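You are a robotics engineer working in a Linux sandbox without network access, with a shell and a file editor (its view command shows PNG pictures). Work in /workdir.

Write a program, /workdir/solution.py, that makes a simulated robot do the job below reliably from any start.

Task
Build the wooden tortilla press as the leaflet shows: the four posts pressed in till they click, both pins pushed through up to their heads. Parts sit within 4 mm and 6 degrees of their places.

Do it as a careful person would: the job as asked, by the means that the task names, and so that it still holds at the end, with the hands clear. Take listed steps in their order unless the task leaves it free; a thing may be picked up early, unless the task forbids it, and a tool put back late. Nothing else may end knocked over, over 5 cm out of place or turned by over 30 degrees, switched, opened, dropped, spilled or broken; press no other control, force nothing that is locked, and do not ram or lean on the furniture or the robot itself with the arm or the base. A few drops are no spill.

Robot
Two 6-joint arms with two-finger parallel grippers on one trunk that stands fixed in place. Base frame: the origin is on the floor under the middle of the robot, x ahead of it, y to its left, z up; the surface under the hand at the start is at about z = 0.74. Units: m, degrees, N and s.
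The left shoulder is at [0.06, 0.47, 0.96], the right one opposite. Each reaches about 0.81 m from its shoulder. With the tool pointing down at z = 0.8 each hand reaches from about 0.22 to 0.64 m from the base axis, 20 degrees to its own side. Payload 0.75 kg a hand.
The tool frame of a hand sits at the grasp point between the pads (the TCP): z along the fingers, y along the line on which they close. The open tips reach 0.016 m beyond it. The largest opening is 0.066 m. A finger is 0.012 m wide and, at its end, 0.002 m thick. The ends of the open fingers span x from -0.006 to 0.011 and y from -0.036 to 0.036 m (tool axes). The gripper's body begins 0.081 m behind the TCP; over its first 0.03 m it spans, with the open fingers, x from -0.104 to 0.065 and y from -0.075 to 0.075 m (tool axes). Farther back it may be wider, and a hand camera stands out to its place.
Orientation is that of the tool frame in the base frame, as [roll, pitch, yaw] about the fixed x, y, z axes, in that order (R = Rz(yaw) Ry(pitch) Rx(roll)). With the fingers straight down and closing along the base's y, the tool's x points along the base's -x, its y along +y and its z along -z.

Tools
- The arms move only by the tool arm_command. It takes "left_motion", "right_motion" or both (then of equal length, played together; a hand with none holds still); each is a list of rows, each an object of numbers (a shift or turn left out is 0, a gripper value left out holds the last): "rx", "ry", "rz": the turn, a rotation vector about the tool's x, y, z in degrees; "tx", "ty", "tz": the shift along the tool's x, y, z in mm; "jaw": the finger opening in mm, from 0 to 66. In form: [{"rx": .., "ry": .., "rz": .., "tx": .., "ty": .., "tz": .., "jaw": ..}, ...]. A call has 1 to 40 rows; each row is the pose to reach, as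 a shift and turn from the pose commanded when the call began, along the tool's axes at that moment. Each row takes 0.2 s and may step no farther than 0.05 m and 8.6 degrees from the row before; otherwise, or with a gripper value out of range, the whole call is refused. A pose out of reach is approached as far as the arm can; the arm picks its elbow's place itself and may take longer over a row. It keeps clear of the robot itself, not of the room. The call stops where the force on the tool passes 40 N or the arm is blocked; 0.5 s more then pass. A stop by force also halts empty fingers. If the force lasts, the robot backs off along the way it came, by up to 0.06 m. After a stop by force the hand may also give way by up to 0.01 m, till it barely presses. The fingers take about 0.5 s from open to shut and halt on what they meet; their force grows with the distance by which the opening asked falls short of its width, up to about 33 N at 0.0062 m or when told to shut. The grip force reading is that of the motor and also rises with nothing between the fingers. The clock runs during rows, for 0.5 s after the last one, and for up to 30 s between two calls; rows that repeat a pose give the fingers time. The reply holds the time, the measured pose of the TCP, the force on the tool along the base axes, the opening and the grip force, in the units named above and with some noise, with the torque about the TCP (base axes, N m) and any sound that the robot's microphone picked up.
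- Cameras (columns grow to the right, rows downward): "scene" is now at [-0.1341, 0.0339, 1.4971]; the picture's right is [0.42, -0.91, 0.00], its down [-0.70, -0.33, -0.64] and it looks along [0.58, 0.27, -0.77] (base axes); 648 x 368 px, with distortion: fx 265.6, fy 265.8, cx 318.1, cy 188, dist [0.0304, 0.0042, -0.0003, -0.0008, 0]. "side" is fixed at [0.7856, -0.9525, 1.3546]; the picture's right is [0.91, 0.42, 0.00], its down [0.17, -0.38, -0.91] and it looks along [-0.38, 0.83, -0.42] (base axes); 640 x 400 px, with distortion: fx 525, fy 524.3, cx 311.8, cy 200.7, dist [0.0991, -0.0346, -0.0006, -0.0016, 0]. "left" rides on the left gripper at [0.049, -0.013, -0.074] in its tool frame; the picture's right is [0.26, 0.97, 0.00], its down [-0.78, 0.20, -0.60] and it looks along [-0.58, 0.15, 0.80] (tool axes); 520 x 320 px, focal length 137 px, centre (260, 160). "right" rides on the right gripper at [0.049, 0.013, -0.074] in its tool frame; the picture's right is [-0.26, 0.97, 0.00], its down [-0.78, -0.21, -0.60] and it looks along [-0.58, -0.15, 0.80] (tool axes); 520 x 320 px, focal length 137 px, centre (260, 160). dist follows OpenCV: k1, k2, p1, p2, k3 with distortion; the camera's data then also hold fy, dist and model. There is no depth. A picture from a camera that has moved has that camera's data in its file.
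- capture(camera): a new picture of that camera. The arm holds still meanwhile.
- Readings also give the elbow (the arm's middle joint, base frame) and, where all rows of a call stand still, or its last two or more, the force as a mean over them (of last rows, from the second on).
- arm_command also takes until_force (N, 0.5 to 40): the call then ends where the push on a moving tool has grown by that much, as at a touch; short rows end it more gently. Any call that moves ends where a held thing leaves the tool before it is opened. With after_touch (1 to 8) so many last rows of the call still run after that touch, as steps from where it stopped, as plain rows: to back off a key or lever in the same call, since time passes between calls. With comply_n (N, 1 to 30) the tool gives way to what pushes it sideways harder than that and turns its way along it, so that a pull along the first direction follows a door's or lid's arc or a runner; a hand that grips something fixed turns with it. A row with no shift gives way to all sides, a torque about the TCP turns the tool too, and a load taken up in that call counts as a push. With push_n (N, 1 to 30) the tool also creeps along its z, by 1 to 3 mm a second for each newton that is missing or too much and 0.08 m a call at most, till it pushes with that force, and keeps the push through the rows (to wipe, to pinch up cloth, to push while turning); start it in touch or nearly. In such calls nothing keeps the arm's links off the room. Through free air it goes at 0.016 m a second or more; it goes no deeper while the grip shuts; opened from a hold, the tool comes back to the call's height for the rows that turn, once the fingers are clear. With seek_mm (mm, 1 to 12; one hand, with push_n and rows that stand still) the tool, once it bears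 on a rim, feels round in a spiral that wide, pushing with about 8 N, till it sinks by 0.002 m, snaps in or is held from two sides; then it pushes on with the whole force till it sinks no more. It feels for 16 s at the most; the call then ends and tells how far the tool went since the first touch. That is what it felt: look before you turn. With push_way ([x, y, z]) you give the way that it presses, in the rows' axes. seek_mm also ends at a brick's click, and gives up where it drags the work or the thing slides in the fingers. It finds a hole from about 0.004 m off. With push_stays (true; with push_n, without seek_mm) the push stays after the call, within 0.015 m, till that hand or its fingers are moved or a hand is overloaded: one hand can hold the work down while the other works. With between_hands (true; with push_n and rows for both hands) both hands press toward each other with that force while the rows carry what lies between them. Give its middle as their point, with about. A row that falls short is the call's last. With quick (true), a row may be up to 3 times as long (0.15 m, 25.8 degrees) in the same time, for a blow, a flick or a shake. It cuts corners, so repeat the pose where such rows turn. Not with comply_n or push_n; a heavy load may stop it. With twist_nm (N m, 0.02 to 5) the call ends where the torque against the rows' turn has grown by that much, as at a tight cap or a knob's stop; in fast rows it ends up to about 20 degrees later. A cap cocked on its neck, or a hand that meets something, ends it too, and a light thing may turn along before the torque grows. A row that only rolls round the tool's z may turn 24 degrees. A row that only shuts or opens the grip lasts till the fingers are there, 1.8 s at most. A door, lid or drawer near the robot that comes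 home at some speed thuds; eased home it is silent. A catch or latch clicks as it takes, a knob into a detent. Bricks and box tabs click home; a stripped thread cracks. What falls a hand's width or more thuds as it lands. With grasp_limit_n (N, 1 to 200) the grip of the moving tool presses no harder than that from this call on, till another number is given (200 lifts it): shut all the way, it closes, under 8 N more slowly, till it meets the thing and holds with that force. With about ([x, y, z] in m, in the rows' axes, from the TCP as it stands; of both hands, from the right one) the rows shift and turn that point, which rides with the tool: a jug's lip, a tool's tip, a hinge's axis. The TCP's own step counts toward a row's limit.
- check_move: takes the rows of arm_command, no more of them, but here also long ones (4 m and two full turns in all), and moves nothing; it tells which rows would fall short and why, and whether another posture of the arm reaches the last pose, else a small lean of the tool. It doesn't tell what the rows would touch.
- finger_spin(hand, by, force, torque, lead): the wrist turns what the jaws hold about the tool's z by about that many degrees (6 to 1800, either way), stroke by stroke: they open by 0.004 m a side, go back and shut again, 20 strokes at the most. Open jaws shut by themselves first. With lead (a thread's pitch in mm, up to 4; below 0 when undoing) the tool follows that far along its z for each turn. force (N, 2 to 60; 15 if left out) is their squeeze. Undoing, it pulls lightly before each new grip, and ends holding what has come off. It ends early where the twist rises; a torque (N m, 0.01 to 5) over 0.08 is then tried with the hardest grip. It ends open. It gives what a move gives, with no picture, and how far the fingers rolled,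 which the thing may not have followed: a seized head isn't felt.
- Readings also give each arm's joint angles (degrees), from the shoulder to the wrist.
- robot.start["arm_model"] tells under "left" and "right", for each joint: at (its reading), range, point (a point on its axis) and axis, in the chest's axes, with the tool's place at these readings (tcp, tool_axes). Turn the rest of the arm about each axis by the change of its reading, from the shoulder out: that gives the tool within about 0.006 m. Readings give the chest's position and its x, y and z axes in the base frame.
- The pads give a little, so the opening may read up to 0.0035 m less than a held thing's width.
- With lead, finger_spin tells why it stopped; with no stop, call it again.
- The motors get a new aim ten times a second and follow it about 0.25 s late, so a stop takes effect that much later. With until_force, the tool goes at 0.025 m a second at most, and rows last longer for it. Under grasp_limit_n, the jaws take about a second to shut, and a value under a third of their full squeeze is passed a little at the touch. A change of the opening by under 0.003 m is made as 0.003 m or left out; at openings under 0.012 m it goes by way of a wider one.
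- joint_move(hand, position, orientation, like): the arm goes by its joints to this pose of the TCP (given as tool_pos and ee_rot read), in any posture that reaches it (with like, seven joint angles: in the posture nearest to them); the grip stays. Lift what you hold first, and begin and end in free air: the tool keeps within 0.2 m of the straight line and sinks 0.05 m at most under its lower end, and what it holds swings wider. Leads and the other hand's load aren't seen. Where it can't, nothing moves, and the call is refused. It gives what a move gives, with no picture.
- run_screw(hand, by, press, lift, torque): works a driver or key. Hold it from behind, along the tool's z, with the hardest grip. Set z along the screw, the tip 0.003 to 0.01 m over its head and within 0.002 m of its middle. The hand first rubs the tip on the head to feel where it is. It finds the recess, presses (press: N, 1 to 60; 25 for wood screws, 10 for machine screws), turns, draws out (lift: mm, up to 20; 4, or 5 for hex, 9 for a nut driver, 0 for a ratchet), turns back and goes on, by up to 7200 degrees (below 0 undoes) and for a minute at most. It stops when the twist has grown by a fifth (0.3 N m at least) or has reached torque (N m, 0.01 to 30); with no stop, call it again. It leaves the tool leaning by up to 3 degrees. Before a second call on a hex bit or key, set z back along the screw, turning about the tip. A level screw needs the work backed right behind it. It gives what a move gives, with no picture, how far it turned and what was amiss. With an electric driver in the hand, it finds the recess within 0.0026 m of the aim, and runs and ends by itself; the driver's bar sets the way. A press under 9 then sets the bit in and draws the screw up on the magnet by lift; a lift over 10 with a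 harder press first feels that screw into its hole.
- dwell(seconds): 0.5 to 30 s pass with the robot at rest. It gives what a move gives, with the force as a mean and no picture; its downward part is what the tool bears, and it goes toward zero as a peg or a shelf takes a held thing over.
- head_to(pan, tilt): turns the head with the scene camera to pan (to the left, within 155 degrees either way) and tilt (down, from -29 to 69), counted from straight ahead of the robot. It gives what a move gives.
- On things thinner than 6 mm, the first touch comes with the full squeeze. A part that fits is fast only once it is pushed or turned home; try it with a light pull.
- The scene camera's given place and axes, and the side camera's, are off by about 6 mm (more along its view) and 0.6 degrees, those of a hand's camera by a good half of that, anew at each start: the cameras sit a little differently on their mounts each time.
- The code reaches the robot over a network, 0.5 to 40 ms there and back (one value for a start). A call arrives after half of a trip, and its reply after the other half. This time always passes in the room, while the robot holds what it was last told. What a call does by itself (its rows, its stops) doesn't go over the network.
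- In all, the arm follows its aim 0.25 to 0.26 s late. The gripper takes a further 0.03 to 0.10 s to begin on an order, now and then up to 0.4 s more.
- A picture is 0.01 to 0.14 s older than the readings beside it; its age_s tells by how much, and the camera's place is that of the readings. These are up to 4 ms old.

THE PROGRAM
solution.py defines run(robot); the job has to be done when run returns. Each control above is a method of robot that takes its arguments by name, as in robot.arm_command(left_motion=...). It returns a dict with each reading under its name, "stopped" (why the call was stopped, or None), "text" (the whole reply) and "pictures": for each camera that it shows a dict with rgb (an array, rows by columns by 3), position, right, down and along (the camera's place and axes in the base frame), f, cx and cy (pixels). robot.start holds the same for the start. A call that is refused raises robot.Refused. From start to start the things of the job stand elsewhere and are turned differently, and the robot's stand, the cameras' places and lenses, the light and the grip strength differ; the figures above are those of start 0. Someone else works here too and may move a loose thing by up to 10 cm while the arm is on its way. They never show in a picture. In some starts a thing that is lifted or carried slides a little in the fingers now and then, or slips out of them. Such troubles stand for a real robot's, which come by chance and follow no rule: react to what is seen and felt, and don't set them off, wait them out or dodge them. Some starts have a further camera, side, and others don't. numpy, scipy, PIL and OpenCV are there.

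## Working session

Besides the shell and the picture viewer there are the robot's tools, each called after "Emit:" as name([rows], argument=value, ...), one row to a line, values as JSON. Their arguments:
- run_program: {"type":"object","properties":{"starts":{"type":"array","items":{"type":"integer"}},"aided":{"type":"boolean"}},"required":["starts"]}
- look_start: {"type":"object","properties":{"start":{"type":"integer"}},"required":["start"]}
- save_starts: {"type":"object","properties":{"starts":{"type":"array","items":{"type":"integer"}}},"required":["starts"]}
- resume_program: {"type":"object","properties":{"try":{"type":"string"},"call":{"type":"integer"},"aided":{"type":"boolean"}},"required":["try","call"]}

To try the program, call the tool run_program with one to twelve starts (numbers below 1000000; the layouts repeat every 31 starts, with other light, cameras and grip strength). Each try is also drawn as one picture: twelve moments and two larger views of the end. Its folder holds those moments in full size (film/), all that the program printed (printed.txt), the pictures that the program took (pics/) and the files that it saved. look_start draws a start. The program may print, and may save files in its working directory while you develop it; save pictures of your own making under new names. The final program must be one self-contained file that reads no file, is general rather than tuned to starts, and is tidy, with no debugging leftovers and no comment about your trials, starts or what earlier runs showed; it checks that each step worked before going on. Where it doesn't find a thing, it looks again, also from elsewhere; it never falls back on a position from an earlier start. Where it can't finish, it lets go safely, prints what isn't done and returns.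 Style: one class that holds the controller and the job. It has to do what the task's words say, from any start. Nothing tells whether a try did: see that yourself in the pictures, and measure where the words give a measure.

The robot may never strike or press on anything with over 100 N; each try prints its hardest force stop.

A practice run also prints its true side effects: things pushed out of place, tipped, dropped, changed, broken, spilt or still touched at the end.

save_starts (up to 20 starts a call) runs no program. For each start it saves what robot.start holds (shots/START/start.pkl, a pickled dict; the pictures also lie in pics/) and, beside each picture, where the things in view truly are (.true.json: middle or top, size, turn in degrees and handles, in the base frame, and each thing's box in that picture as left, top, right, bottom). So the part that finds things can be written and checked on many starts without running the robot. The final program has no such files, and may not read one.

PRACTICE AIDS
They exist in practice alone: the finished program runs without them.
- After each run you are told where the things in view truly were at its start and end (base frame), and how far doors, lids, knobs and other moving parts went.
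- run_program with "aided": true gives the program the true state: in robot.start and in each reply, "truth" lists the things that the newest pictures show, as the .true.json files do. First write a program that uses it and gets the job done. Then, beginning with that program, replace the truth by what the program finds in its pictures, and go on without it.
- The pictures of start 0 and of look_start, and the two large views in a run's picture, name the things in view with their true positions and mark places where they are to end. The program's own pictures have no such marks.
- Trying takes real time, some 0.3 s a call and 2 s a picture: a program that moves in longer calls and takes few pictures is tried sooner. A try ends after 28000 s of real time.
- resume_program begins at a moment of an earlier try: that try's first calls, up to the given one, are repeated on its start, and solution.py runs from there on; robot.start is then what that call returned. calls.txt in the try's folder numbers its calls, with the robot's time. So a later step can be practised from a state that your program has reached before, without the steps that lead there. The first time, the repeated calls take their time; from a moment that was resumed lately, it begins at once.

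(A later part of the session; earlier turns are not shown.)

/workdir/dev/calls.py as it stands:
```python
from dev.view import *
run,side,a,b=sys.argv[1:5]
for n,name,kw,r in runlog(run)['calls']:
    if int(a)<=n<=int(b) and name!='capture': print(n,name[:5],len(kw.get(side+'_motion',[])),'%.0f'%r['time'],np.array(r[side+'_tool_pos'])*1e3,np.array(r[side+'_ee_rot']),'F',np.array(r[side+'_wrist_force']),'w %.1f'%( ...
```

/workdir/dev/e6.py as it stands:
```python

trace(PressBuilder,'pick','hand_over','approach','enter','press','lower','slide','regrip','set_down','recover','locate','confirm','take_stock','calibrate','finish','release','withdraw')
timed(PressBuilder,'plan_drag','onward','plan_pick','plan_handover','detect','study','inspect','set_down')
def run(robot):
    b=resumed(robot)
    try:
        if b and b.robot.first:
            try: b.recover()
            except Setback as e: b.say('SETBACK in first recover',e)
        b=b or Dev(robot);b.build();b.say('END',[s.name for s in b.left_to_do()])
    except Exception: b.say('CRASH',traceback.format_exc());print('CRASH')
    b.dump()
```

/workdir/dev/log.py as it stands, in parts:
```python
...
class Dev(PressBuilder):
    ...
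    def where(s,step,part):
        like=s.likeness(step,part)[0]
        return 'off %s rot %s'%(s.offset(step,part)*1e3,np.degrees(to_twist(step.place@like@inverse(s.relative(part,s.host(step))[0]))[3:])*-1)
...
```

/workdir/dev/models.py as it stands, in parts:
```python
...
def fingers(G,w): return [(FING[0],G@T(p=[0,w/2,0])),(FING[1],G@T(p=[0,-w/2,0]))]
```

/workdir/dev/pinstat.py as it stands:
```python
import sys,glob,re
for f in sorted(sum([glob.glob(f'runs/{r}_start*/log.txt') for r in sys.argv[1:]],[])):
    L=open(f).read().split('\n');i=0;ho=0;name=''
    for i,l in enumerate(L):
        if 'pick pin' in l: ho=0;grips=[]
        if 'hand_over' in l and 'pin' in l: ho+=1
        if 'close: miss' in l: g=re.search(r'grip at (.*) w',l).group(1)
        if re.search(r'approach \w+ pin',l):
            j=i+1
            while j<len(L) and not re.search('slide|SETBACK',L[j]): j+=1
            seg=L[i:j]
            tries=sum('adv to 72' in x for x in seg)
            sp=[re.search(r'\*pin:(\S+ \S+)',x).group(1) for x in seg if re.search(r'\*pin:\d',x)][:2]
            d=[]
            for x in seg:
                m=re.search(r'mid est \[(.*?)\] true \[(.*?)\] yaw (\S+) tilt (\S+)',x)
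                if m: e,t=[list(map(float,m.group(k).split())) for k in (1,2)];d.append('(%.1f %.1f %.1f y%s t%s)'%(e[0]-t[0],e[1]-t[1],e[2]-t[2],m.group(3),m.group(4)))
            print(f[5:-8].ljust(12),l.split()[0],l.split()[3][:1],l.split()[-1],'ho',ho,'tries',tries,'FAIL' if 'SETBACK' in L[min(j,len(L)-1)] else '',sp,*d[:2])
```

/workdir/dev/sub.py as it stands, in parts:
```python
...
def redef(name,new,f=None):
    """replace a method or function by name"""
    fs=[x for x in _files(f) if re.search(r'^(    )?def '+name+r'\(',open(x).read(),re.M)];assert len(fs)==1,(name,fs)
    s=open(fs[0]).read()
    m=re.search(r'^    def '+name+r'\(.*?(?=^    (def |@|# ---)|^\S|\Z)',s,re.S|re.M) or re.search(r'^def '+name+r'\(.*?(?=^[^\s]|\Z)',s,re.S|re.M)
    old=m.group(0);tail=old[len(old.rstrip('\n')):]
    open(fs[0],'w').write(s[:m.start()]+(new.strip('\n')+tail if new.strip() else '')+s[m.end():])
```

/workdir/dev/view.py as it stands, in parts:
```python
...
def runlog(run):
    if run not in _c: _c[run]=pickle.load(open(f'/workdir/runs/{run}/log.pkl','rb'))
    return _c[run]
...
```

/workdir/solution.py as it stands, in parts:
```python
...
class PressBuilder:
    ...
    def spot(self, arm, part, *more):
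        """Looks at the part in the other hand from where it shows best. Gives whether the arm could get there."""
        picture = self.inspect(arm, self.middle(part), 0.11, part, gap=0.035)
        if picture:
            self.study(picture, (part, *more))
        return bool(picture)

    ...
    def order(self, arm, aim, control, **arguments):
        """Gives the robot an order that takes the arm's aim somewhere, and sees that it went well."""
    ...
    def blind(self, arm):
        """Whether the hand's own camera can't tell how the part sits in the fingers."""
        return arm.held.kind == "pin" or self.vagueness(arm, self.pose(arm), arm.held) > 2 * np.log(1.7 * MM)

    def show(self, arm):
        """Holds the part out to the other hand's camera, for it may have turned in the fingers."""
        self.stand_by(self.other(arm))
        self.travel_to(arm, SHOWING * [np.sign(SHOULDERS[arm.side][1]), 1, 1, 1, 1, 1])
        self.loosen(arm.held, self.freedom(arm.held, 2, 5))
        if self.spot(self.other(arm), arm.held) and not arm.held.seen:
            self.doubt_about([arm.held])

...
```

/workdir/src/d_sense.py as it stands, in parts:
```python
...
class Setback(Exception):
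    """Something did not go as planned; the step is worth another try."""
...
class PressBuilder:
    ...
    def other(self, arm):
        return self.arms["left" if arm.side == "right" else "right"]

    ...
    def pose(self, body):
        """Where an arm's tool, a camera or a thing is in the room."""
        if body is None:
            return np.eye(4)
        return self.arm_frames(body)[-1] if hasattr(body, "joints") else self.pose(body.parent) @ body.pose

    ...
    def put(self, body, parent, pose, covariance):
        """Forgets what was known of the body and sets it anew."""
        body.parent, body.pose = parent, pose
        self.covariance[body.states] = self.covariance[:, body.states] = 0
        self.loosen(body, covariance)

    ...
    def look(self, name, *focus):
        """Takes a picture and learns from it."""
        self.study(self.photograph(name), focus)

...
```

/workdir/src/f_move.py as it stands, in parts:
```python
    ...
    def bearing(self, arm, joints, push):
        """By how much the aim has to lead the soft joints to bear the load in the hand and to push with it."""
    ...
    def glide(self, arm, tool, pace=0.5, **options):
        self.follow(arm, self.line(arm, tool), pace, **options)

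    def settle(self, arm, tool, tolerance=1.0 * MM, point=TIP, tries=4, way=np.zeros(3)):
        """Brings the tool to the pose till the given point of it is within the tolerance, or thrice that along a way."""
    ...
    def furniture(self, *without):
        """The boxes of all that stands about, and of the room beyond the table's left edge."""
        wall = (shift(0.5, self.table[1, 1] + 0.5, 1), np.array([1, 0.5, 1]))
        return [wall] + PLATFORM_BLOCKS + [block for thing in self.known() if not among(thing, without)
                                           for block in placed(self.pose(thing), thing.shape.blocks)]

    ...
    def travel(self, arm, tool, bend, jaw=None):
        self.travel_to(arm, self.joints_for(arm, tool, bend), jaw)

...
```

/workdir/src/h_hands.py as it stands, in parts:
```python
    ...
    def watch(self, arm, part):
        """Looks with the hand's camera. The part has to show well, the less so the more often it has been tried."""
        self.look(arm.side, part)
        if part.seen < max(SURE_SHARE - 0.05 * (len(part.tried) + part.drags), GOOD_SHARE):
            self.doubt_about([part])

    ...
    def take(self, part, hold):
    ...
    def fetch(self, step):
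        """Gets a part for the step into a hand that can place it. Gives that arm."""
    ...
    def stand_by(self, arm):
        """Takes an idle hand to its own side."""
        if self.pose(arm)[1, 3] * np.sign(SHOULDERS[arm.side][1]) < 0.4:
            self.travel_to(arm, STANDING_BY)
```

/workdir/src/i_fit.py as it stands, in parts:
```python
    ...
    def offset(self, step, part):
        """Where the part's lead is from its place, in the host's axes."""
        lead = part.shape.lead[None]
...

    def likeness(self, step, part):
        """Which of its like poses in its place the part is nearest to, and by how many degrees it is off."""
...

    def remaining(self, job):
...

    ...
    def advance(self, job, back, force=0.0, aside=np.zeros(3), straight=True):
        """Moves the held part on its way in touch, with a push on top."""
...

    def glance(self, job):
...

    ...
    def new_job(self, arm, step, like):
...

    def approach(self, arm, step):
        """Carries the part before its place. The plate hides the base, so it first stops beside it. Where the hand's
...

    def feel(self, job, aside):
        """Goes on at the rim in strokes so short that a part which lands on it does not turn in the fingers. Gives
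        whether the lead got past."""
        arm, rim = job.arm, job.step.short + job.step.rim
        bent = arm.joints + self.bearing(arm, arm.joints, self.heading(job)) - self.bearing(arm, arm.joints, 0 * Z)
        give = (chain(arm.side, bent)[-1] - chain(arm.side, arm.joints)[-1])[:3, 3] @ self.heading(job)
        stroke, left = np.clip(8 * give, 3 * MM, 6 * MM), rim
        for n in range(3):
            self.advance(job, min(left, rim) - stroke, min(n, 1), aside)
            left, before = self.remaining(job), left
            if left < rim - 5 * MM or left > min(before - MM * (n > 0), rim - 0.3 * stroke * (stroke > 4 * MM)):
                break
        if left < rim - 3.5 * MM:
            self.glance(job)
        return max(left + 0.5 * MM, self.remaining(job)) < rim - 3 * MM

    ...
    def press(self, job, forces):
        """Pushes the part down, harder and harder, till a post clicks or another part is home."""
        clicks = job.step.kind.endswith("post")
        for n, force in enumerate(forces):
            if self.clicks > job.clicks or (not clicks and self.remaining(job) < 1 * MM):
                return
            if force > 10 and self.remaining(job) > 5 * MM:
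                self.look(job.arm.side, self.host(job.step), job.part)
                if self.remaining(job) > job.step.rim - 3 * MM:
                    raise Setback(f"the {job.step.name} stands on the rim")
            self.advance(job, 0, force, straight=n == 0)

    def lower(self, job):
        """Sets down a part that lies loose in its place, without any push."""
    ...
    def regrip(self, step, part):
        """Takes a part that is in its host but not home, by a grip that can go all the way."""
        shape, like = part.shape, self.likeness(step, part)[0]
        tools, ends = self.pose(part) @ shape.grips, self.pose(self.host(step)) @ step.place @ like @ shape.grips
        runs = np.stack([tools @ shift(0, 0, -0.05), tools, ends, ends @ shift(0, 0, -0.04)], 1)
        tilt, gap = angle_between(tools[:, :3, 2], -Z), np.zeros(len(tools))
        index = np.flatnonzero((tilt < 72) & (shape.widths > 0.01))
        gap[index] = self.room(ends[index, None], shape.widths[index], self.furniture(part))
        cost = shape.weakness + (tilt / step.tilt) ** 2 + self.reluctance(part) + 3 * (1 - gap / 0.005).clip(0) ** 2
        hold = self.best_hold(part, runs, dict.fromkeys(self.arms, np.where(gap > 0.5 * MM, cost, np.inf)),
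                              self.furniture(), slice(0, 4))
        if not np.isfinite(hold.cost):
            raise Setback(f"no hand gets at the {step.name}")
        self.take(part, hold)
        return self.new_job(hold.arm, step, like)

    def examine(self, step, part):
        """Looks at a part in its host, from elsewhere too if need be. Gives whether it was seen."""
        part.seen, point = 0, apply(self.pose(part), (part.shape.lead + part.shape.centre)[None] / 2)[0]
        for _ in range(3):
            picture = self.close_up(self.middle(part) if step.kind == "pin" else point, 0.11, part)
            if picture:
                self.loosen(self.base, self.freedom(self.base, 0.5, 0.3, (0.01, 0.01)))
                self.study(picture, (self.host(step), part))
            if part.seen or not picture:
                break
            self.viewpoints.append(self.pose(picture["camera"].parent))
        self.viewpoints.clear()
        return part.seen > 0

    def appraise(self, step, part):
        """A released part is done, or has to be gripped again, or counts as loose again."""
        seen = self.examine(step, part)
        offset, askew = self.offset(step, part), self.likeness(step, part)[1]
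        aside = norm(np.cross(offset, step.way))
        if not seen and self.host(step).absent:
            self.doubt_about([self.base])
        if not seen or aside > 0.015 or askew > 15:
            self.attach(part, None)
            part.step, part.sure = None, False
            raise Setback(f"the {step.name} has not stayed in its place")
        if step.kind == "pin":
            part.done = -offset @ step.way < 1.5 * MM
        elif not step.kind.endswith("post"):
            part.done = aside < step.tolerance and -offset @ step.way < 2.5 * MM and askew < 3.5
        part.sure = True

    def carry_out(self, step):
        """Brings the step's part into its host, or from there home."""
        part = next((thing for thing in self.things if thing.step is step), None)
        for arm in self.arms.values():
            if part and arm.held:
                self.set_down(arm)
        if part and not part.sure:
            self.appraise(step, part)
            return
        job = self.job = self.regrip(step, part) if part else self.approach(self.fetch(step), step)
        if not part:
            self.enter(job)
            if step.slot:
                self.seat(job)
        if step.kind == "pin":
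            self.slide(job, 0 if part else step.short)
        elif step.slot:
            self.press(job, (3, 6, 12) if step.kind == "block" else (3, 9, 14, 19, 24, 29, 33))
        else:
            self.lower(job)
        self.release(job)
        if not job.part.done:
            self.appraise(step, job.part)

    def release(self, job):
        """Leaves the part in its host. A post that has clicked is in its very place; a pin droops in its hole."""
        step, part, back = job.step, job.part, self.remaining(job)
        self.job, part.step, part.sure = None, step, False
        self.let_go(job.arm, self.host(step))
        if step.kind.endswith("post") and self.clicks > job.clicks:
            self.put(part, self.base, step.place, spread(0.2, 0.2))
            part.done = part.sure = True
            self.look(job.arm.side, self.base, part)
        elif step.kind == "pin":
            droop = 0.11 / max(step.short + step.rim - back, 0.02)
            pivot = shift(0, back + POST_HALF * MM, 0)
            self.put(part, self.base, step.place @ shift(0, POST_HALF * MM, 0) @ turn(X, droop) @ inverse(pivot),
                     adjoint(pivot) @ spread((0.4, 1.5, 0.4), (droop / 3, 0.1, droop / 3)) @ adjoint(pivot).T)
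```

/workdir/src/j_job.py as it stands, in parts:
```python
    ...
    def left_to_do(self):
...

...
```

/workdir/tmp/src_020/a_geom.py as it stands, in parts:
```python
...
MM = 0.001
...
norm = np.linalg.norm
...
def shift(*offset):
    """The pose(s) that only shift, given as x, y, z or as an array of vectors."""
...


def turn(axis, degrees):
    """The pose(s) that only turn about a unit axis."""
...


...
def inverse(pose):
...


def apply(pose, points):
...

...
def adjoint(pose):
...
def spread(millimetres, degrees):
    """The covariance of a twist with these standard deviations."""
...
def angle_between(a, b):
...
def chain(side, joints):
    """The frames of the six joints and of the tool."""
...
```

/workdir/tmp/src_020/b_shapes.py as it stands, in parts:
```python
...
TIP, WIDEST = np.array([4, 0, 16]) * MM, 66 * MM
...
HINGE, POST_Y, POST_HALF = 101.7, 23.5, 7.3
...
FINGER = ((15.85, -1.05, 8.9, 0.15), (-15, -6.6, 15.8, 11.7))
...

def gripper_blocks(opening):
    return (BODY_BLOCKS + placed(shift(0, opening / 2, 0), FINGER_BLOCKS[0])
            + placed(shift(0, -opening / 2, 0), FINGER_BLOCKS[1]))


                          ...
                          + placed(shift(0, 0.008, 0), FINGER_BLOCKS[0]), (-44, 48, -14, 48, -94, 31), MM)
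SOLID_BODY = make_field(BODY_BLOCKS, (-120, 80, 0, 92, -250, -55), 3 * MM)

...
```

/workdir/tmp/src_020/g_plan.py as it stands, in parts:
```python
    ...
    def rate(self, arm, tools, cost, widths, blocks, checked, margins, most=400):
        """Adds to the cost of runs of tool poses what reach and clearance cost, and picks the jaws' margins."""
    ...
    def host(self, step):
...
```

```bash
cd /workdir; cat > tmp/ed.py <<'E'
from dev.sub import *
redef('feel','''
    def feel(self, job, aside):
        """Goes on at the rim, in strokes so short that a part which lands on it does not turn in the fingers. Gives
        whether the lead got past."""
        arm, heading, rim = job.arm, self.heading(job), job.step.short + job.step.rim
        bent = arm.joints + self.bearing(arm, arm.joints, 6 * heading) - self.bearing(arm, arm.joints, 0 * heading)
        stroke = np.clip((chain(arm.side, bent)[-1] - chain(arm.side, arm.joints)[-1])[:3, 3] @ heading, 3 * MM, 6 * MM)
        self.advance(job, rim - stroke, 0, aside)
        if rim - 6 * MM < (left := self.remaining(job)) < rim - stroke + 4.3 * MM:
            self.advance(job, max(left - stroke, rim - 9 * MM), 1, aside)
        if self.remaining(job) > rim - 3.5 * MM:
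            return False
        self.glance(job)
        return self.remaining(job) < rim - 3 * MM
''')
sub('''                if self.remaining(job) > job.step.rim - 3 * MM:
                    raise Setback(f"the {job.step.name} stands on the rim")
''','''                if self.remaining(job) > job.step.rim - 3 * MM:
                    raise Setback(f"the {job.step.name} stands on the rim")
            if n and (self.remaining(job) < -4 * MM or norm(self.offset(job.step, job.part)[:2]) > 5 * MM):
                return
''')
sub('''        """Pushes the part down, harder and harder, till a post clicks or another part is home."""''',
'''        """Pushes the part down, harder and harder, till a post clicks, another part is home or the hand slips."""''')
sub('''        if not seen or aside > 0.015 or askew > 15:''','''        if not seen or aside > (6 * MM if step.slot else 15 * MM) or offset @ step.way > 4 * MM or askew > 15:''')
# nudge
sub('''        if not np.isfinite(hold.cost):
            raise Setback(f"no hand gets at the {step.name}")
        self.take(part, hold)
        return self.new_job(hold.arm, step, like)
''','''        if not np.isfinite(hold.cost):
            return None
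        self.take(part, hold)
        return self.new_job(hold.arm, step, like)

    def nudge(self, step, pin):
        """Pushes a pin that no grip can take home with the shut fingertips, in three strokes."""
        place = step.place @ self.likeness(step, pin)[0]
        tools, ends = self.pose(pin) @ shift(-5 * MM * Y) @ NUDGES, self.pose(self.base) @ place @ NUDGES
        runs = np.stack([tools @ shift(0, 0, -0.045), tools, ends, ends @ shift(0, 0, -0.04)], 1)
        cost = (angle_between(tools[:, :3, 2], -Z) / 45) ** 2 + 3 * (NUDGES[:, 1, 2] - 0.3) ** 2 + 2 * NUDGES[:, 1, 0] ** 2
        options = [(self.rate(arm, runs, cost, np.full(len(runs), -8 * MM), self.furniture(pin), slice(0, 4), (4 * MM,)), arm)
                   for arm in self.arms.values()]
        ways, arm = min(options, key=lambda option: option[0].cost.min())
        i = ways.cost.argmin()
        if not np.isfinite(ways.cost[i]):
            raise Setback(f"no hand gets at the {step.name}")
        self.stand_by(self.other(arm))
        self.travel(arm, runs[i, 0], ways.bend[i], 0.03)
        self.watch(arm, pin)
        start = self.pose(pin) @ shift(-5 * MM * Y) @ NUDGES[i]
        self.glide(arm, start @ shift(0, 0, -0.02), jaw=0)
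        self.settle(arm, start, 1.5 * MM)
        pin.sure, left = False, -self.offset(step, pin) @ step.way
        for back in (2 * left / 3, left / 3, -3 * MM):
            self.glide(arm, self.pose(self.base) @ place @ shift(-back * Y) @ NUDGES[i], 0.2, push=np.zeros(3))
            self.sink(step, pin, max(back, 0))
            self.look(arm.side, self.base)
        self.glide(arm, self.pose(self.base) @ place @ shift(-4 * MM * Y) @ NUDGES[i], 0.3)
        self.glide(arm, self.pose(arm) @ shift(0, 0, -0.04), 0.3)
''')
sub('''        job = self.job = self.regrip(step, part) if part else self.approach(self.fetch(step), step)
''','''        job = self.job = self.regrip(step, part) if part else self.approach(self.fetch(step), step)
        if not job:
            self.nudge(step, part)
            self.appraise(step, part)
            return
''')
sub('''        elif step.kind == "pin":
            droop = 0.11 / max(step.short + step.rim - back, 0.02)
            pivot = shift(0, back + POST_HALF * MM, 0)
            self.put(part, self.base, step.place @ shift(0, POST_HALF * MM, 0) @ turn(X, droop) @ inverse(pivot),
                     adjoint(pivot) @ spread((0.4, 1.5, 0.4), (droop / 3, 0.1, droop / 3)) @ adjoint(pivot).T)
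''','''        elif step.kind == "pin":
            self.sink(step, part, back)

    def sink(self, step, pin, back):
        """Takes in that a pin lies free in its hole, so far from home, and droops."""
        droop, pivot = 0.11 / max(step.short + step.rim - back, 0.02), shift(0, back + POST_HALF * MM, 0)
        self.put(pin, self.base, step.place @ shift(0, POST_HALF * MM, 0) @ turn(X, droop) @ inverse(pivot),
                 adjoint(pivot) @ spread((0.4, 1.5, 0.4), (droop / 3, 0.1, droop / 3)) @ adjoint(pivot).T)
''')
sub('''"""Leaves the part in its host. A post that has clicked is in its very place; a pin droops in its hole."""''','''"""Leaves the part in its host. A post that has clicked is in its very place."""''')
sub('''def gripper_blocks(opening):''','''def make_nudges():
    """Tool poses, in a pin's frame, in which the shut fingers touch the end of its head."""
    roll, lean, spin = np.mgrid[0:360:15, -45:46:15, 0:360:30].reshape(3, -1)
    tools = turn(Y, roll) @ shift(0, 0, 1 * MM) @ turn(X, 180 + lean) @ turn(Z, spin) @ shift(-TIP)
    outlines = [[(x, way * thick, z) for x in np.linspace(x0, x1, 5) for way in (1, -1)] for z, x0, x1, thick in FINGER]
    points = apply(tools, np.linspace(*outlines, 32).reshape(-1, 3) * MM)
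    foremost = np.where(norm(points[..., ::2], axis=2) < 9 * MM, points[..., 1], -1).max(1)
    return shift(np.outer(-15.7 * MM - foremost, Y)) @ tools


def gripper_blocks(opening):''')
sub('''SOLID_BODY = make_field''','''NUDGES = make_nudges()
SOLID_BODY = make_field''')
E
./py tmp/ed.py; ./mk
cat > tmp/a.py <<'E'
from dev.view import *
import re
for d in sorted(glob.glob('runs/020_start*')):
  run=d.split('/')[1];L=runlog(run)
  seen=set()
  for l in open(d+'/log.txt'):
    if 'regrip pin' in l and l.split()[6] not in seen:
        seen.add(l.split()[6])
        n=int(l.split()[0])
        self=b=top(run,n);step=b.left_to_do()[0];pin=[t for t in b.things if t.step is step][0]
        place = step.place @ self.likeness(step, pin)[0]
        tools, ends = self.pose(pin) @ shift(-5 * MM * Y) @ NUDGES, self.pose(self.base) @ place @ NUDGES
        runs = np.stack([tools @ shift(0, 0, -0.045), tools, ends, ends @ shift(0, 0, -0.04)], 1)
        cost = (angle_between(tools[:, :3, 2], -Z) / 45) ** 2 + 3 * (NUDGES[:, 1, 2] - 0.3) ** 2 + 2 * NUDGES[:, 1, 0] ** 2
        options = [(self.rate(arm, runs, cost, np.full(len(runs), -8 * MM), self.furniture(pin), slice(0, 4), (4 * MM,)), arm)
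                   for arm in self.arms.values()]
        ways, arm = min(options, key=lambda option: option[0].cost.min())
        i = ways.cost.argmin()
        print(run,n,step.name,arm.side,'%.1f'%ways.cost[i],np.isfinite(ways.cost).sum(),'way in tool',NUDGES[i,1,:3].round(2).tolist(),'tilt %.0f'%angle_between(tools[i, :3, 2], -Z),apply(NUDGES[i],TIP[None])[0]*1e3)
E
./py tmp/a.py
```

```text
020_start38 266 pin of the plate left 0.2 166 way in tool [0.0, -0.97, 0.26] tilt 19 [  0.  -16.5   1. ]
020_start38 398 pin of the lever right 0.8 154 way in tool [0.0, -0.97, 0.26] tilt 36 [ -0.5 -16.5   0.9]
020_start45 290 pin of the plate left 0.3 177 way in tool [-0.0, 1.0, -0.0] tilt 4 [  0.  -18.5   1. ]
020_start45 415 pin of the lever right 0.2 256 way in tool [0.0, -0.97, 0.26] tilt 20 [  0.  -16.5   1. ]
020_start46 308 pin of the plate left 0.3 218 way in tool [-0.0, 1.0, -0.0] tilt 4 [  0.  -18.5   1. ]
020_start46 477 pin of the lever left 0.3 261 way in tool [-0.0, 0.97, 0.26] tilt 21 [  0.  -16.5   1. ]
020_start47 314 pin of the plate left 0.3 210 way in tool [-0.0, 0.97, 0.26] tilt 19 [  0.  -16.5   1. ]
020_start47 434 pin of the lever left 0.2 230 way in tool [-0.0, 0.97, 0.26] tilt 19 [  0.  -16.5   1. ]
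020_start53 355 pin of the plate left 2.2 29 way in tool [-0.0, 0.97, -0.26] tilt 32 [  0.5 -21.4   0.9]
020_start54 295 pin of the plate left 0.3 298 way in tool [0.0, -1.0, -0.0] tilt 3 [  0.  -18.5   1. ]
020_start54 438 pin of the lever left 0.2 300 way in tool [-0.0, 0.97, 0.26] tilt 20 [  0.  -16.5   1. ]
020_start55 331 pin of the plate left 0.2 210 way in tool [0.0, -0.97, 0.26] tilt 19 [  0.  -16.5   1. ]
020_start55 448 pin of the lever left 0.2 308 way in tool [0.0, -0.97, 0.26] tilt 19 [  0.  -16.5   1. ]
020_start56 353 pin of the plate left 1.5 35 way in tool [0.0, -0.97, -0.26] tilt 31 [  0.5 -21.4   0.9]
020_start56 469 pin of the lever left 0.3 297 way in tool [-0.0, 1.0, -0.0] tilt 5 [  0.  -18.5   1. ]
020_start57 325 pin of the plate left 0.2 343 way in tool [0.0, -0.97, 0.26] tilt 19 [  0.  -16.5   1. ]
020_start57 471 pin of the lever left 0.3 341 way in tool [0.0, -0.97, 0.26] tilt 20 [  0.  -16.5   1. ]
020_start60 295 pin of the plate left 0.3 322 way in tool [0.0, -1.0, -0.0] tilt 3 [  0.  -18.5   1. ]
020_start60 398 pin of the lever left 0.2 356 way in tool [-0.0, 0.97, 0.26] tilt 19 [  0.  -16.5   1. ]
020_start61 298 pin of the plate left 0.3 312 way in tool [0.0, -1.0, -0.0] tilt 4 [  0.  -18.5   1. ]
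020_start61 421 pin of the lever left 0.2 328 way in tool [-0.0, 0.97, 0.26] tilt 20 [  0.  -16.5   1. ]
```

```bash
cd /workdir; cat > tmp/ed.py <<'E'
from dev.sub import *
sub('''        if not np.isfinite(hold.cost):
            return None
        self.take(part, hold)
''','''        if not np.isfinite(hold.cost) and step.kind != "pin":
            raise Setback(f"no hand gets at the {step.name}")
        if not np.isfinite(hold.cost):
            return None
        self.take(part, hold)
''')
sub("'finish','release','withdraw')","'finish','release','withdraw','nudge','show','spot')","dev/e6.py")
E
./py tmp/ed.py; ./mkdev; ./py dev/lint.py solution.py | grep -v 'unused local'; echo "020_start53 355" > tmp/resume.txt; sed -n 1,5p runs/020_start53/calls.txt; grep -n '^35[4-6]' runs/020_start53/calls.txt | cut -c1-150
```

```text
unused global init_truth
self attrs undefined set()
methods unused {'__getattr__'}
fields unused set()
1 1.7 s joint_move
2 3.5 s joint_move
3 4.6 s head_to
4 4.6 s capture
5 24.0 s arm_command
354:354 539.7 s arm_command
355:355 539.7 s capture
356:356 541.1 s arm_command
```

Emit:
resume_program(try="020_start53", call=355, aided=true)

```text
start 53: the program ran to its end; ended at 813 s after 205 calls; force stops 0; side effects: none; picture: runs/021_start53/film.png
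truly, at the start (base frame, m): press base middle [0.51, 0.171, 0.751], turned 90.0 degrees; top plate middle [0.379, 0.488, 0.763], turned -164.0 degrees; pressure block middle [0.547, -0.26, 0.757], turned 170.0 degrees; press lever middle [0.662, 0.583, 0.752], turned -108.0 degrees; steel pin middle [0.323, -0.038, 0.764], turned -79.0 degrees; steel pin middle [0.337, -0.109, 0.764], turned -79.0 degrees; short post middle [0.549, 0.356, 0.747], turned -138.0 degrees; short post middle [0.325, 0.099, 0.747], turned -33.0 degrees; tall post middle [0.416, -0.158, 0.747], turned -177.0 degrees; tall post middle [0.683, -0.175, 0.747], turned 155.0 degrees; pin rest middle [0.335, -0.073, 0.752], turned -79.0 degrees; slotted board middle [0.52, -0.09, 0.75], turned -90.0 degrees; leaflet middle [0.748, 0.18, 0.873], turned -94.0 degrees
truly, at the end (base frame, m): press base middle [0.505, 0.172, 0.751], turned 89.0 degrees; top plate middle [0.504, 0.157, 0.785], turned 89.0 degrees; pressure block middle [0.505, 0.173, 0.813], turned -92.0 degrees; press lever middle [0.505, 0.162, 0.841], turned 89.0 degrees; steel pin middle [0.503, 0.071, 0.793], turned 89.0 degrees; steel pin middle [0.507, 0.273, 0.842], turned 89.0 degrees; short post middle [0.48, 0.071, 0.777], turned 90.0 degrees; short post middle [0.527, 0.07, 0.777], turned -91.0 degrees; tall post middle [0.53, 0.273, 0.802], turned -91.0 degrees; tall post middle [0.483, 0.274, 0.802], turned -91.0 degrees
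The tortilla press is built.
```

```bash
cd /workdir; ls runs | tail -3; cut -c1-210 runs/021_start53/log.txt | head -60
```

```text
020_start60
020_start61
021_start53
355     0 resumed 020_start53 355 0.0
355     0 recover
355     0 withdraw left
357   541 withdraw right
359   543 ATTEMPT pin of the plate
359   543 regrip pin of the plate pin
359   543 nudge pin of the plate pin
361   548   look left *pin:0.74/95(1.9mm 1.3d)
366   554   look left *base:0.98/110(0.2mm 0.1d)
368   556   look left *base:0.95/116(0.1mm 0.1d)
370   558   look left *base:1.00/119(0.2mm 0.1d)
374   563   look left *base:0.97/186(0.1mm 0.2d) *pin:0.97/38(3.8mm 0.2d)
374   563 appraised pin of the plate False off [ 0.  -3.1  1.7] rot [ 1.4 -0.   0. ] mid est [-101.6   -2.8   31.6] true [-101.   -5.   30.] yaw 0 tilt 15 base [0.508, 0.171] 90.0
374   563 ATTEMPT pin of the plate
374   563 regrip pin of the plate pin
376   567   look left *pin:0.98/50(1.0mm 0.2d)
378   568   look left *pin:0.99/49(0.4mm 0.1d)
384   574   close: miss [ 0.4  0.8  0.8 -0.   0.1 -0.1] grip at [  6.  -15.   10.4] z [-0.5  0.  -0.9] w 0.0185 cost 5.0
385   575   closed 17.5 32.3
385   575 slide left 
386   577   adv to -2 F0: off [ 0.2 -0.9 -0.2] rot [0.1 0.2 0.6] F [ -6.8 -12.1  -3.8] w 17.5
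387   577   look left *base:none[5mm 1d]
388   578   adv to -2 F0: off [-0.3 -1.  -0.7] rot [-0.4  0.4  0.7] F [ -6.5 -10.8  -2.6] w 17.5
389   578   look left *base:none[5mm 1d]
390   580   adv to -2 F2: off [0.3 3.4 0.9] rot [ 0.3  0.4 -0.2] F [-3.4 -9.6 -3.6] w 17.5
391   580   look left *base:none[4mm 1d]
391   580 release left
396   586   look left *base:0.98/174(0.4mm 0.2d) *pin:1.00/34(1.1mm 0.0d)
396   586 appraised pin of the plate True off [ 0.1 -0.3  1.7] rot [ 1.4 -0.   0. ] mid est [-101.6    0.    31.5] true [-102.     0.2   30. ] yaw 0 tilt 15 base [0.505, 0.172] 89.0
396   586 ATTEMPT pressure block
396   586      cpu onward 7.5
396   586      cpu plan_drag 4.0
396   586 pick block right
400   607   look right *block:0.86/125(0.4mm 0.2d)
402   608   look right *block:0.94/121(0.4mm 0.1d)
405   611   close: miss [-0.5  0.4 -0.3  0.  -0.2 -0.1] grip at [-26.5   0.   15.2] z [ 0.5 -0.  -0.9] w 0.03 cost 6.2
406   612   closed 29.0 31.5
408   614   look right *block:0.99/112(1.0mm 1.9d)
408   614 hand_over right block 
411   624   look right *block:0.91/102(0.2mm 0.4d)
413   628   look left *block:0.96/106(0.8mm 0.7d)
418   632   look left *block:0.95/115(0.5mm 0.8d)
422   637   close: miss [-0.4  0.5  0.5 -0.2 -0.1  0.1] grip at [19.5  0.  20.4] z [-0.5  0.  -0.9] w 0.03 cost 4.6
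423   638   closed 29.0 31.2
426   640   look right *block:0.80/91(1.5mm 1.8d)
427   640   look left *block:0.93/91(1.6mm 1.5d)
428   645 approach left pressure block
430   647   look left *plate:0.97/153(0.9mm 0.1d) *block:0.98/91(0.2mm 0.4d)
430   647      mid est [-0.1 -1.8 99.1] true [ -1.  -2. 101.] yaw 0 tilt 2 base [0.505, 0.172] 89.0
430   647 enter left
432   649   look left *plate:0.97/167(0.5mm 0.0d) *block:0.96/91(0.2mm 0.3d)
432   649      mid est [-0.3  0.8 71.5] true [-1.  1. 73.] yaw 0 tilt 1 base [0.505, 0.172] 89.0
434   652   adv to 6 F0: off [-0.1  0.2  6.5] rot [-0.1 -0.1 -0.2] F [-0.5 -1.7  0.7] w 29.0
435   653   adv to 3 F1: off [0.5 0.6 2. ] rot [ 0.  -0.2 -0.3] F [-2.1  0.3  2.2] w 29.0
436   653   look left *plate:0.95/156(0.4mm 0.1d) *block:0.97/91(0.2mm 0.2d)
436   653 press left 
437   654   adv to 0 F3: off [ 1.  -0.1 -0.9] rot [-0.7 -0.6 -0.5] F [-2.1 -0.1  4.6] w 29.0
437   654 release left
442   660   look left *plate:0.92/290(0.9mm 0.2d) *block:0.97/116(0.5mm 1.1d)
442   660 appraised pressure block True off [ 0.8  0.  -1.2] rot [-0.3  0.3 -0.3] mid est [ 0.9  0.5 49.5] true [ 1.  1. 51.] yaw 0 tilt 0 base [0.505, 0.172] 89.0
```

```bash
cd /workdir; cat > tmp/a.py <<'E'
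from dev.view import *
run='021_start53'
for n in (366,368,370):
    b=top(run,n);step=b.left_to_do()[0];a=b.arms['left']
    rel=inverse(b.pose(b.base)@step.place)@b.pose(a)
    print(n,apply(rel,TIP[None])[0]*1e3,b.pose(b.base)[:3,:3].T@a.force)
E
./py tmp/a.py; ./py dev/calls.py 021_start53 left 362 372; ./py dev/pinstat.py 020 | tail -30
```

```text
366 [  1.8 -57.9   3.8] [-3.7 -8.2 -0.9]
368 [  3.2 -42.6   3.8] [-4.  -8.2 -1.2]
370 [  3.  -23.2   4.5] [-2.6 -7.4 -1.9]
362 arm_c 3 550 [608.6  93.5 820.2] [-169.6  -31.   -87.4] F [-8.9  4.6  1.9] w 0.0 24.3
363 arm_c 3 551 [614.2  85.6 803. ] [-169.6  -31.3  -87.2] F [-9.8  5.5  1.8] w 0.0 25.4
364 arm_c 1 551 [615.4  84.4 803.9] [-169.6  -31.3  -87.2] F [-10.3   4.9   0.6] w 0.0 24.7
365 arm_c 11 554 [595.8  85.9 810.3] [-165.9  -31.7  -88.5] F [ 8.2 -3.6 -0.9] w 0.0 25.0
367 arm_c 5 556 [580.6  87.4 810.2] [-165.8  -31.6  -88.1] F [ 8.2 -3.9 -1.2] w 0.0 24.9
369 arm_c 5 558 [561.2  87.2 810.8] [-165.7  -31.4  -88.3] F [ 7.4 -2.5 -1.9] w 0.0 25.1
371 arm_c 3 560 [563.7  83.6 809.5] [-166.   -31.4  -88.6] F [-5.5  5.   2. ] w 0.0 24.8
372 arm_c 6 561 [553.4 102.1 844. ] [-166.2  -31.7  -88.2] F [ 6.  -4.1 -2.3] w 0.0 25.4
020_start38  249 l plate ho 0 tries 1  [] (-0.5 -1.4 0.8 y0 t15) (-0.3 -1.1 1.0 y0 t15)
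020_start38  378 l lever ho 0 tries 1  [] (-0.6 0.5 1.4 y0 t23) (-0.6 0.7 1.7 y0 t23)
020_start45  273 l plate ho 0 tries 1  [] (0.2 0.0 1.5 y1 t2) (0.4 0.1 0.6 y1 t2)
020_start45  388 r lever ho 0 tries 2  [] (0.5 0.2 0.7 y0 t15) (0.2 0.4 -0.1 y-1 t15)
020_start46  291 l plate ho 0 tries 1  [] (0.3 0.4 -0.5 y0 t15) (0.3 -0.6 -0.9 y0 t14)
020_start46  462 l lever ho 0 tries 1  [] (-0.1 0.5 0.7 y0 t44) (-0.1 0.6 0.3 y0 t45)
020_start47  297 l plate ho 0 tries 1  [] (-0.6 0.2 0.3 y1 t16) (-0.5 0.0 0.8 y0 t16)
020_start47  410 r lever ho 0 tries 1  ['0.71/79(0.5mm 0.6d)', '0.87/80(0.3mm 0.2d)'] (-0.3 0.0 0.7 y0 t30) (0.4 -0.5 1.0 y-1 t30)
020_start53  328 l plate ho 0 tries 1  ['0.89/76(1.1mm 0.2d)', '0.87/80(1.3mm 0.7d)'] (0.1 0.7 -0.8 y2 t32) (0.8 1.9 -1.4 y1 t32)
020_start54  278 l plate ho 0 tries 1  [] (0.1 0.1 0.8 y0 t5) (-0.3 -0.4 0.3 y0 t5)
020_start54  405 r lever ho 0 tries 2  ['0.82/71(1.3mm 1.8d)', '0.85/64(0.7mm 0.7d)'] (-0.7 -1.7 1.0 y0 t30) (-0.5 -0.3 0.1 y0 t30)
020_start55  314 l plate ho 0 tries 1  [] (-1.3 0.7 1.7 y0 t15) (-1.2 0.7 0.6 y0 t15)
020_start55  432 l lever ho 0 tries 1  [] (-0.8 0.0 -0.1 y1 t15) (-0.4 -0.3 -0.3 y1 t15)
020_start56  326 r plate ho 0 tries 1  ['0.92/88(0.8mm 0.2d)', '0.78/94(0.4mm 0.2d)'] (-0.7 0.2 0.9 y0 t31) (-0.2 0.2 1.0 y0 t31)
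020_start56  451 l lever ho 0 tries 1  [] (1.0 0.9 2.2 y1 t16) (0.0 0.4 2.3 y1 t16)
020_start57  309 l plate ho 0 tries 1  [] (-1.1 1.2 -0.5 y2 t13) (-0.9 0.9 0.3 y1 t14)
020_start57  453 l lever ho 0 tries 1  [] (-1.1 -1.1 0.3 y1 t16) (-0.7 -1.4 -0.1 y1 t15)
020_start60  278 l plate ho 0 tries 1  [] (0.9 -1.2 0.6 y0 t1) (1.0 -0.8 0.2 y0 t0)
020_start60  382 l lever ho 0 tries 1  [] (-0.4 -0.8 0.4 y2 t44) (-0.2 -1.2 -0.1 y1 t44)
020_start61  279 l plate ho 0 tries 1  [] (-0.5 0.3 1.0 y0 t15) (0.1 -0.2 -0.1 y0 t15)
020_start61  390 r lever ho 0 tries 2  ['0.84/83(0.5mm 0.7d)', '0.73/76(0.5mm 0.6d)'] (0.5 -0.4 1.2 y-1 t45) (0.6 -0.6 1.7 y-1 t45)
```

```bash
cd /workdir; cat > tmp/ed.py <<'E'
from dev.sub import *
sub('''            self.glide(arm, self.pose(self.base) @ place @ shift(-back * Y) @ NUDGES[i], 0.2, push=np.zeros(3))
''','''            self.settle(arm, self.pose(self.base) @ place @ shift(-back * Y) @ NUDGES[i], 1.2 * MM, tries=3)
''')
sub("for back in (2 * left / 3, left / 3, -3 * MM):","for back in (2 * left / 3, left / 3, -2.5 * MM):")
redef('sink','''
    def sink(self, step, pin, back):
        """Takes in that a pin lies free in its hole, so far from home. It droops while its centre is outside."""
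        droop, pivot = 0.11 / max(step.short + step.rim - back, 0.02), shift(0, back + POST_HALF * MM, 0)
        tilt = turn(X, droop * (back > pin.shape.centre[1] - 4 * MM))
        self.put(pin, self.base, step.place @ shift(0, POST_HALF * MM, 0) @ tilt @ inverse(pivot),
                 adjoint(pivot) @ spread((0.4, 1.5, 0.4), (droop / 3, 0.1, droop / 3)) @ adjoint(pivot).T)
''')
E
./py tmp/ed.py; ./mk; sed -n '/has not stayed/,$p' runs/020_start58/log.txt | cut -c1-180 | head -50; grep -h appraised runs/020*/log.txt runs/019*/log.txt | grep "pin.*True" | cut -c10-170
```

```text
234   352 SETBACK the green post 2 has not stayed in its place @ carry_out > appraise > appraise
234   352 ATTEMPT green post 2
234   352 recover
234   352 withdraw left
236   353 withdraw right
238   355 locate short post
238   355 confirm short post
240   356   look left tall_post:0.40/44[8mm 0d]
240   356   detect short post 0.52 [263.3 339.8 747.2] [28mm 89d]
242   360   look left 
242   360   detect short post 0.00  
244   364   look left 
244   364   detect short post 0.48 [248.2 349.1 754.7] [12mm 45d]
244   364 confirm short post
246   368   look left 
246   368   detect short post 0.64 [247.2 347.2 754.7] [12mm 44d]
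248   372   look left 
248   372   detect short post 0.69 [260.4 344.4 770.8] [17mm 46d]
248   372 pick short post left
251   380   look left *short_post:0.16/86(1.1mm 0.5d)[17mm 46d]
251   380 SETBACK short post not where expected @ carry_out > fetch > pick_up > pick > take > watch > doubt_about
251   380 ATTEMPT green post 2
251   380 recover
251   380 withdraw left
254   384 withdraw right
256   386 locate short post
256   386 confirm short post
258   388   look left 
258   388   detect short post 0.00  
260   390   look left 
260   390   detect short post 0.00  
263   397   look scene 
263   397   detect short post 0.73 [268.6 352.4 754.7] [28mm 44d]
263   397 confirm short post
265   402   look left 
265   402   detect short post 0.54 [262.7 345.9 770.8] [19mm 46d]
267   406   look left 
267   406   detect short post 0.00  
269   410   look left 
269   410   detect short post 0.47 [261.7 350.9 770.8] [19mm 46d]
269   410 confirm short post
271   413   look left 
271   413   detect short post 0.00  
273   416   look left 
273   416   detect short post 0.00  
275   419   look left 
275   419   detect short post 0.00  
277   422   look left 
277   422   detect short post 0.00  
279   426   look left 
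 appraised pin of the plate True off [0.  0.1 1.7] rot [ 1.4 -0.  -0. ] mid est [-101.7    0.5   31.6] true [-101.3    0.2   31. ] yaw 0 tilt 21 base [0.401, 0.1
 appraised pin of the lever True off [0.1 0.4 1.8] rot [ 1.5  0.  -0.1] mid est [101.8   0.7  80.7] true [102.3  -0.   79. ] yaw 0 tilt 15 base [0.401, 0.113] -9
 appraised pin of the plate True off [0.1 0.  1.8] rot [ 1.5  0.  -0.1] mid est [-101.7    0.4   31.6] true [-102.    0.   31.] yaw 0 tilt 9 base [0.358, 0.101] 
 appraised pin of the lever True off [0.1 0.1 1.7] rot [ 1.4  0.  -0.1] mid est [101.7   0.5  80.6] true [101.   0.  79.] yaw 0 tilt 15 base [0.358, 0.101] -90.0
 appraised pin of the plate True off [0.1 0.5 1.7] rot [ 1.4  0.  -0. ] mid est [-101.7    0.8   31.6] true [-101.     0.8   30. ] yaw 0 tilt 15 base [0.386, 0.1
 appraised pin of the lever True off [0.  0.6 1.7] rot [ 1.4  0.  -0. ] mid est [101.7   0.9  80.6] true [102.    0.2  79. ] yaw 0 tilt 45 base [0.386, 0.192] -8
 appraised pin of the plate True off [ 0.  -0.3  1.7] rot [ 1.4 -0.  -0. ] mid est [-101.7    0.1   31.6] true [-101.1   -0.3   30. ] yaw 0 tilt 14 base [0.379, 
 appraised pin of the lever True off [0.1 0.1 1.7] rot [ 1.4 -0.  -0. ] mid est [101.7   0.4  80.5] true [101.    0.5  79. ] yaw 0 tilt 15 base [0.382, 0.084] -9
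 appraised pin of the plate True off [ 0.1 -0.4  1.7] rot [ 1.4  0.  -0. ] mid est [-101.7   -0.    31.5] true [-101.2   -1.1   31. ] yaw 0 tilt 7 base [0.413, 0
 appraised pin of the lever True off [-0.1 -0.2  1.7] rot [ 1.4 -0.   0. ] mid est [101.6   0.2  80.6] true [101.2   1.1  79. ] yaw 0 tilt 17 base [0.413, 0.182]
 appraised pin of the plate True off [-0.  -0.1  1.7] rot [ 1.4  0.  -0. ] mid est [-101.7    0.2   31.5] true [-101.    -1.2   30. ] yaw 0 tilt 14 base [0.339, 
 appraised pin of the lever True off [-0.  -0.   1.7] rot [ 1.4 -0.   0. ] mid est [101.7   0.3  80.6] true [102.    0.2  79. ] yaw 0 tilt 15 base [0.339, 0.257]
 appraised pin of the plate True off [0.  0.2 1.7] rot [ 1.4  0.  -0. ] mid est [-101.7    0.5   31.6] true [-102.2    0.7   31. ] yaw -1 tilt 30 base [0.447, 0.
 appraised pin of the lever True off [0.  0.1 1.8] rot [ 1.5 -0.  -0. ] mid est [101.7   0.5  80.6] true [101.1  -0.5  79. ] yaw 0 tilt 15 base [0.445, 0.124] 88
 appraised pin of the plate True off [-0.  -0.5  1.7] rot [ 1.4 -0.   0. ] mid est [-101.7   -0.1   31.6] true [-100.6   -0.5   31. ] yaw 0 tilt 16 base [0.401, 
 appraised pin of the lever True off [-0.  -0.4  1.7] rot [ 1.4 -0.   0. ] mid est [101.7  -0.   80.6] true [101.4  -0.8  79. ] yaw 0 tilt 15 base [0.405, 0.187]
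 appraised pin of the plate True off [-0.  -0.5  1.7] rot [ 1.4 -0.   0. ] mid est [-101.7   -0.2   31.5] true [-102.    -0.8   31. ] yaw 1 tilt 3 base [0.448, 0
 appraised pin of the lever True off [-0.   0.2  1.7] rot [ 1.4 -0.   0.1] mid est [101.7   0.6  80.6] true [101.    0.8  79. ] yaw 0 tilt 45 base [0.448, 0.246]
 appraised pin of the plate True off [ 0.  -0.1  1.8] rot [ 1.4  0.  -0. ] mid est [-101.7    0.3   31.6] true [-102.    0.   30.] yaw 0 tilt 15 base [0.44, 0.2]
 appraised pin of the lever True off [0.  0.1 1.8] rot [ 1.4  0.  -0. ] mid est [101.7   0.5  80.6] true [101.    0.2  79. ] yaw 0 tilt 45 base [0.442, 0.199] -8
 appraised pin of the plate True off [-0.1 -1.1  1.7] rot [ 1.4 -0.   0. ] mid est [-101.8   -0.7   31.6] true [-102.5   -1.1   31. ] yaw 1 tilt 15 base [0.437, 
 appraised pin of the lever True off [ 0.  -0.1  1.7] rot [ 1.4 -0.   0. ] mid est [101.8   0.2  80.6] true [101.    0.9  80. ] yaw 1 tilt 139 base [0.409, 0.275
 appraised pin of the plate True off [ 0.2 -0.1  1.7] rot [ 1.4  0.  -0.1] mid est [-101.6    0.3   31.6] true [-102.    -0.8   31. ] yaw 0 tilt 3 base [0.344, 0
 appraised pin of the lever True off [ 0.1 -0.7  1.8] rot [ 1.5  0.  -0.1] mid est [101.7  -0.3  80.6] true [102.  -1.  79.] yaw 0 tilt 15 base [0.346, 0.135] -9
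 appraised pin of the plate True off [0.1 0.3 1.8] rot [ 1.5  0.  -0. ] mid est [-101.6    0.7   31.6] true [-101.1    0.3   30. ] yaw 0 tilt 43 base [0.344, 0.1
 appraised pin of the lever True off [ 0.1 -0.4  1.8] rot [ 1.5  0.  -0. ] mid est [101.8  -0.1  80.6] true [101.1  -0.3  79. ] yaw 0 tilt 15 base [0.344, 0.105]
 appraised pin of the plate True off [0.  0.1 1.8] rot [ 1.5 -0.   0. ] mid est [-101.6    0.5   31.6] true [-100.8    0.7   31. ] yaw 0 tilt 8 base [0.412, 0.28
 appraised pin of the lever True off [-0.1 -0.8  1.8] rot [ 1.4 -0.   0.1] mid est [101.7  -0.4  80.6] true [101.7  -1.4  79. ] yaw 0 tilt 15 base [0.412, 0.279]
 appraised pin of the plate True off [-0.1 -1.4  1.8] rot [ 1.5  0.  -0. ] mid est [-101.8   -1.1   31.6] true [-101.6   -1.4   31. ] yaw -1 tilt 6 base [0.427, 
 appraised pin of the lever True off [0.  0.3 1.8] rot [ 1.4  0.  -0.1] mid est [101.7   0.7  80.6] true [101.8  -0.7  79. ] yaw 0 tilt 45 base [0.423, 0.156] 14
 appraised pin of the plate True off [0.1 0.3 1.8] rot [ 1.4 -0.   0. ] mid est [-101.6    0.6   31.7] true [-101.1    0.5   31. ] yaw 0 tilt 7 base [0.37, 0.197
 appraised pin of the lever True off [ 0.1 -0.9  1.8] rot [ 1.5  0.  -0.1] mid est [101.8  -0.6  80.6] true [102.1  -2.1  79. ] yaw 0 tilt 45 base [0.372, 0.196]
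 appraised pin of the plate True off [ 0.1 -0.1  1.8] rot [ 1.5  0.  -0. ] mid est [-101.7    0.3   31.6] true [-101.1    0.8   31. ] yaw 0 tilt 19 base [0.471, 
 appraised pin of the lever True off [-0.1 -0.7  1.8] rot [1.5 0.  0. ] mid est [101.6  -0.3  80.6] true [102.5  -0.4  80. ] yaw 0 tilt 8 base [0.469, 0.317] 19.
 appraised pin of the plate True off [ 0.1 -0.2  1.9] rot [ 1.5  0.  -0.1] mid est [-101.7    0.1   31.6] true [-102.   -1.   31.] yaw 0 tilt 15 base [0.44, 0.2]
 appraised pin of the lever True off [ 0.2 -1.7  1.8] rot [ 1.5  0.  -0.1] mid est [101.9  -1.3  80.6] true [102.   -1.8  80. ] yaw -1 tilt 31 base [0.441, 0.2] 
 appraised pin of the plate True off [ 0.1 -0.3  1.7] rot [ 1.4  0.  -0. ] mid est [-101.7    0.1   31.6] true [-101.4    0.2   30. ] yaw 0 tilt 15 base [0.309, 
 appraised pin of the lever True off [ 0.  -0.8  1.7] rot [ 1.4  0.  -0.1] mid est [101.7  -0.4  80.6] true [101.4  -0.2  80. ] yaw 0 tilt 20 base [0.309, 0.133]
 appraised pin of the plate True off [ 0.  -0.6  1.7] rot [ 1.4  0.  -0. ] mid est [-101.7   -0.2   31.5] true [-100.6   -1.2   31. ] yaw 0 tilt 8 base [0.422, 0
 appraised pin of the lever True off [-0.  -0.6  1.8] rot [ 1.4  0.  -0. ] mid est [101.7  -0.2  80.6] true [101.2  -0.7  80. ] yaw 0 tilt 13 base [0.444, 0.054]
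 appraised pin of the plate True off [-0.  -0.3  1.8] rot [ 1.4 -0.   0. ] mid est [-101.7    0.1   31.6] true [-100.8   -0.2   30. ] yaw 0 tilt 15 base [0.361, 
 appraised pin of the lever True off [-0.1 -0.9  1.8] rot [ 1.4 -0.   0.1] mid est [101.7  -0.6  80.6] true [100.8  -1.   79. ] yaw 0 tilt 45 base [0.312, 0.212]
 appraised pin of the plate True off [-0.1  0.4  1.8] rot [ 1.4 -0.   0.1] mid est [-101.7    0.8   31.6] true [-101.    -0.9   30. ] yaw 0 tilt 15 base [0.376, 
 appraised pin of the lever True off [-0.  -0.4  1.8] rot [ 1.5  0.  -0. ] mid est [101.7  -0.   80.6] true [101.2  -0.4  80. ] yaw 0 tilt 37 base [0.372, 0.22] 
```

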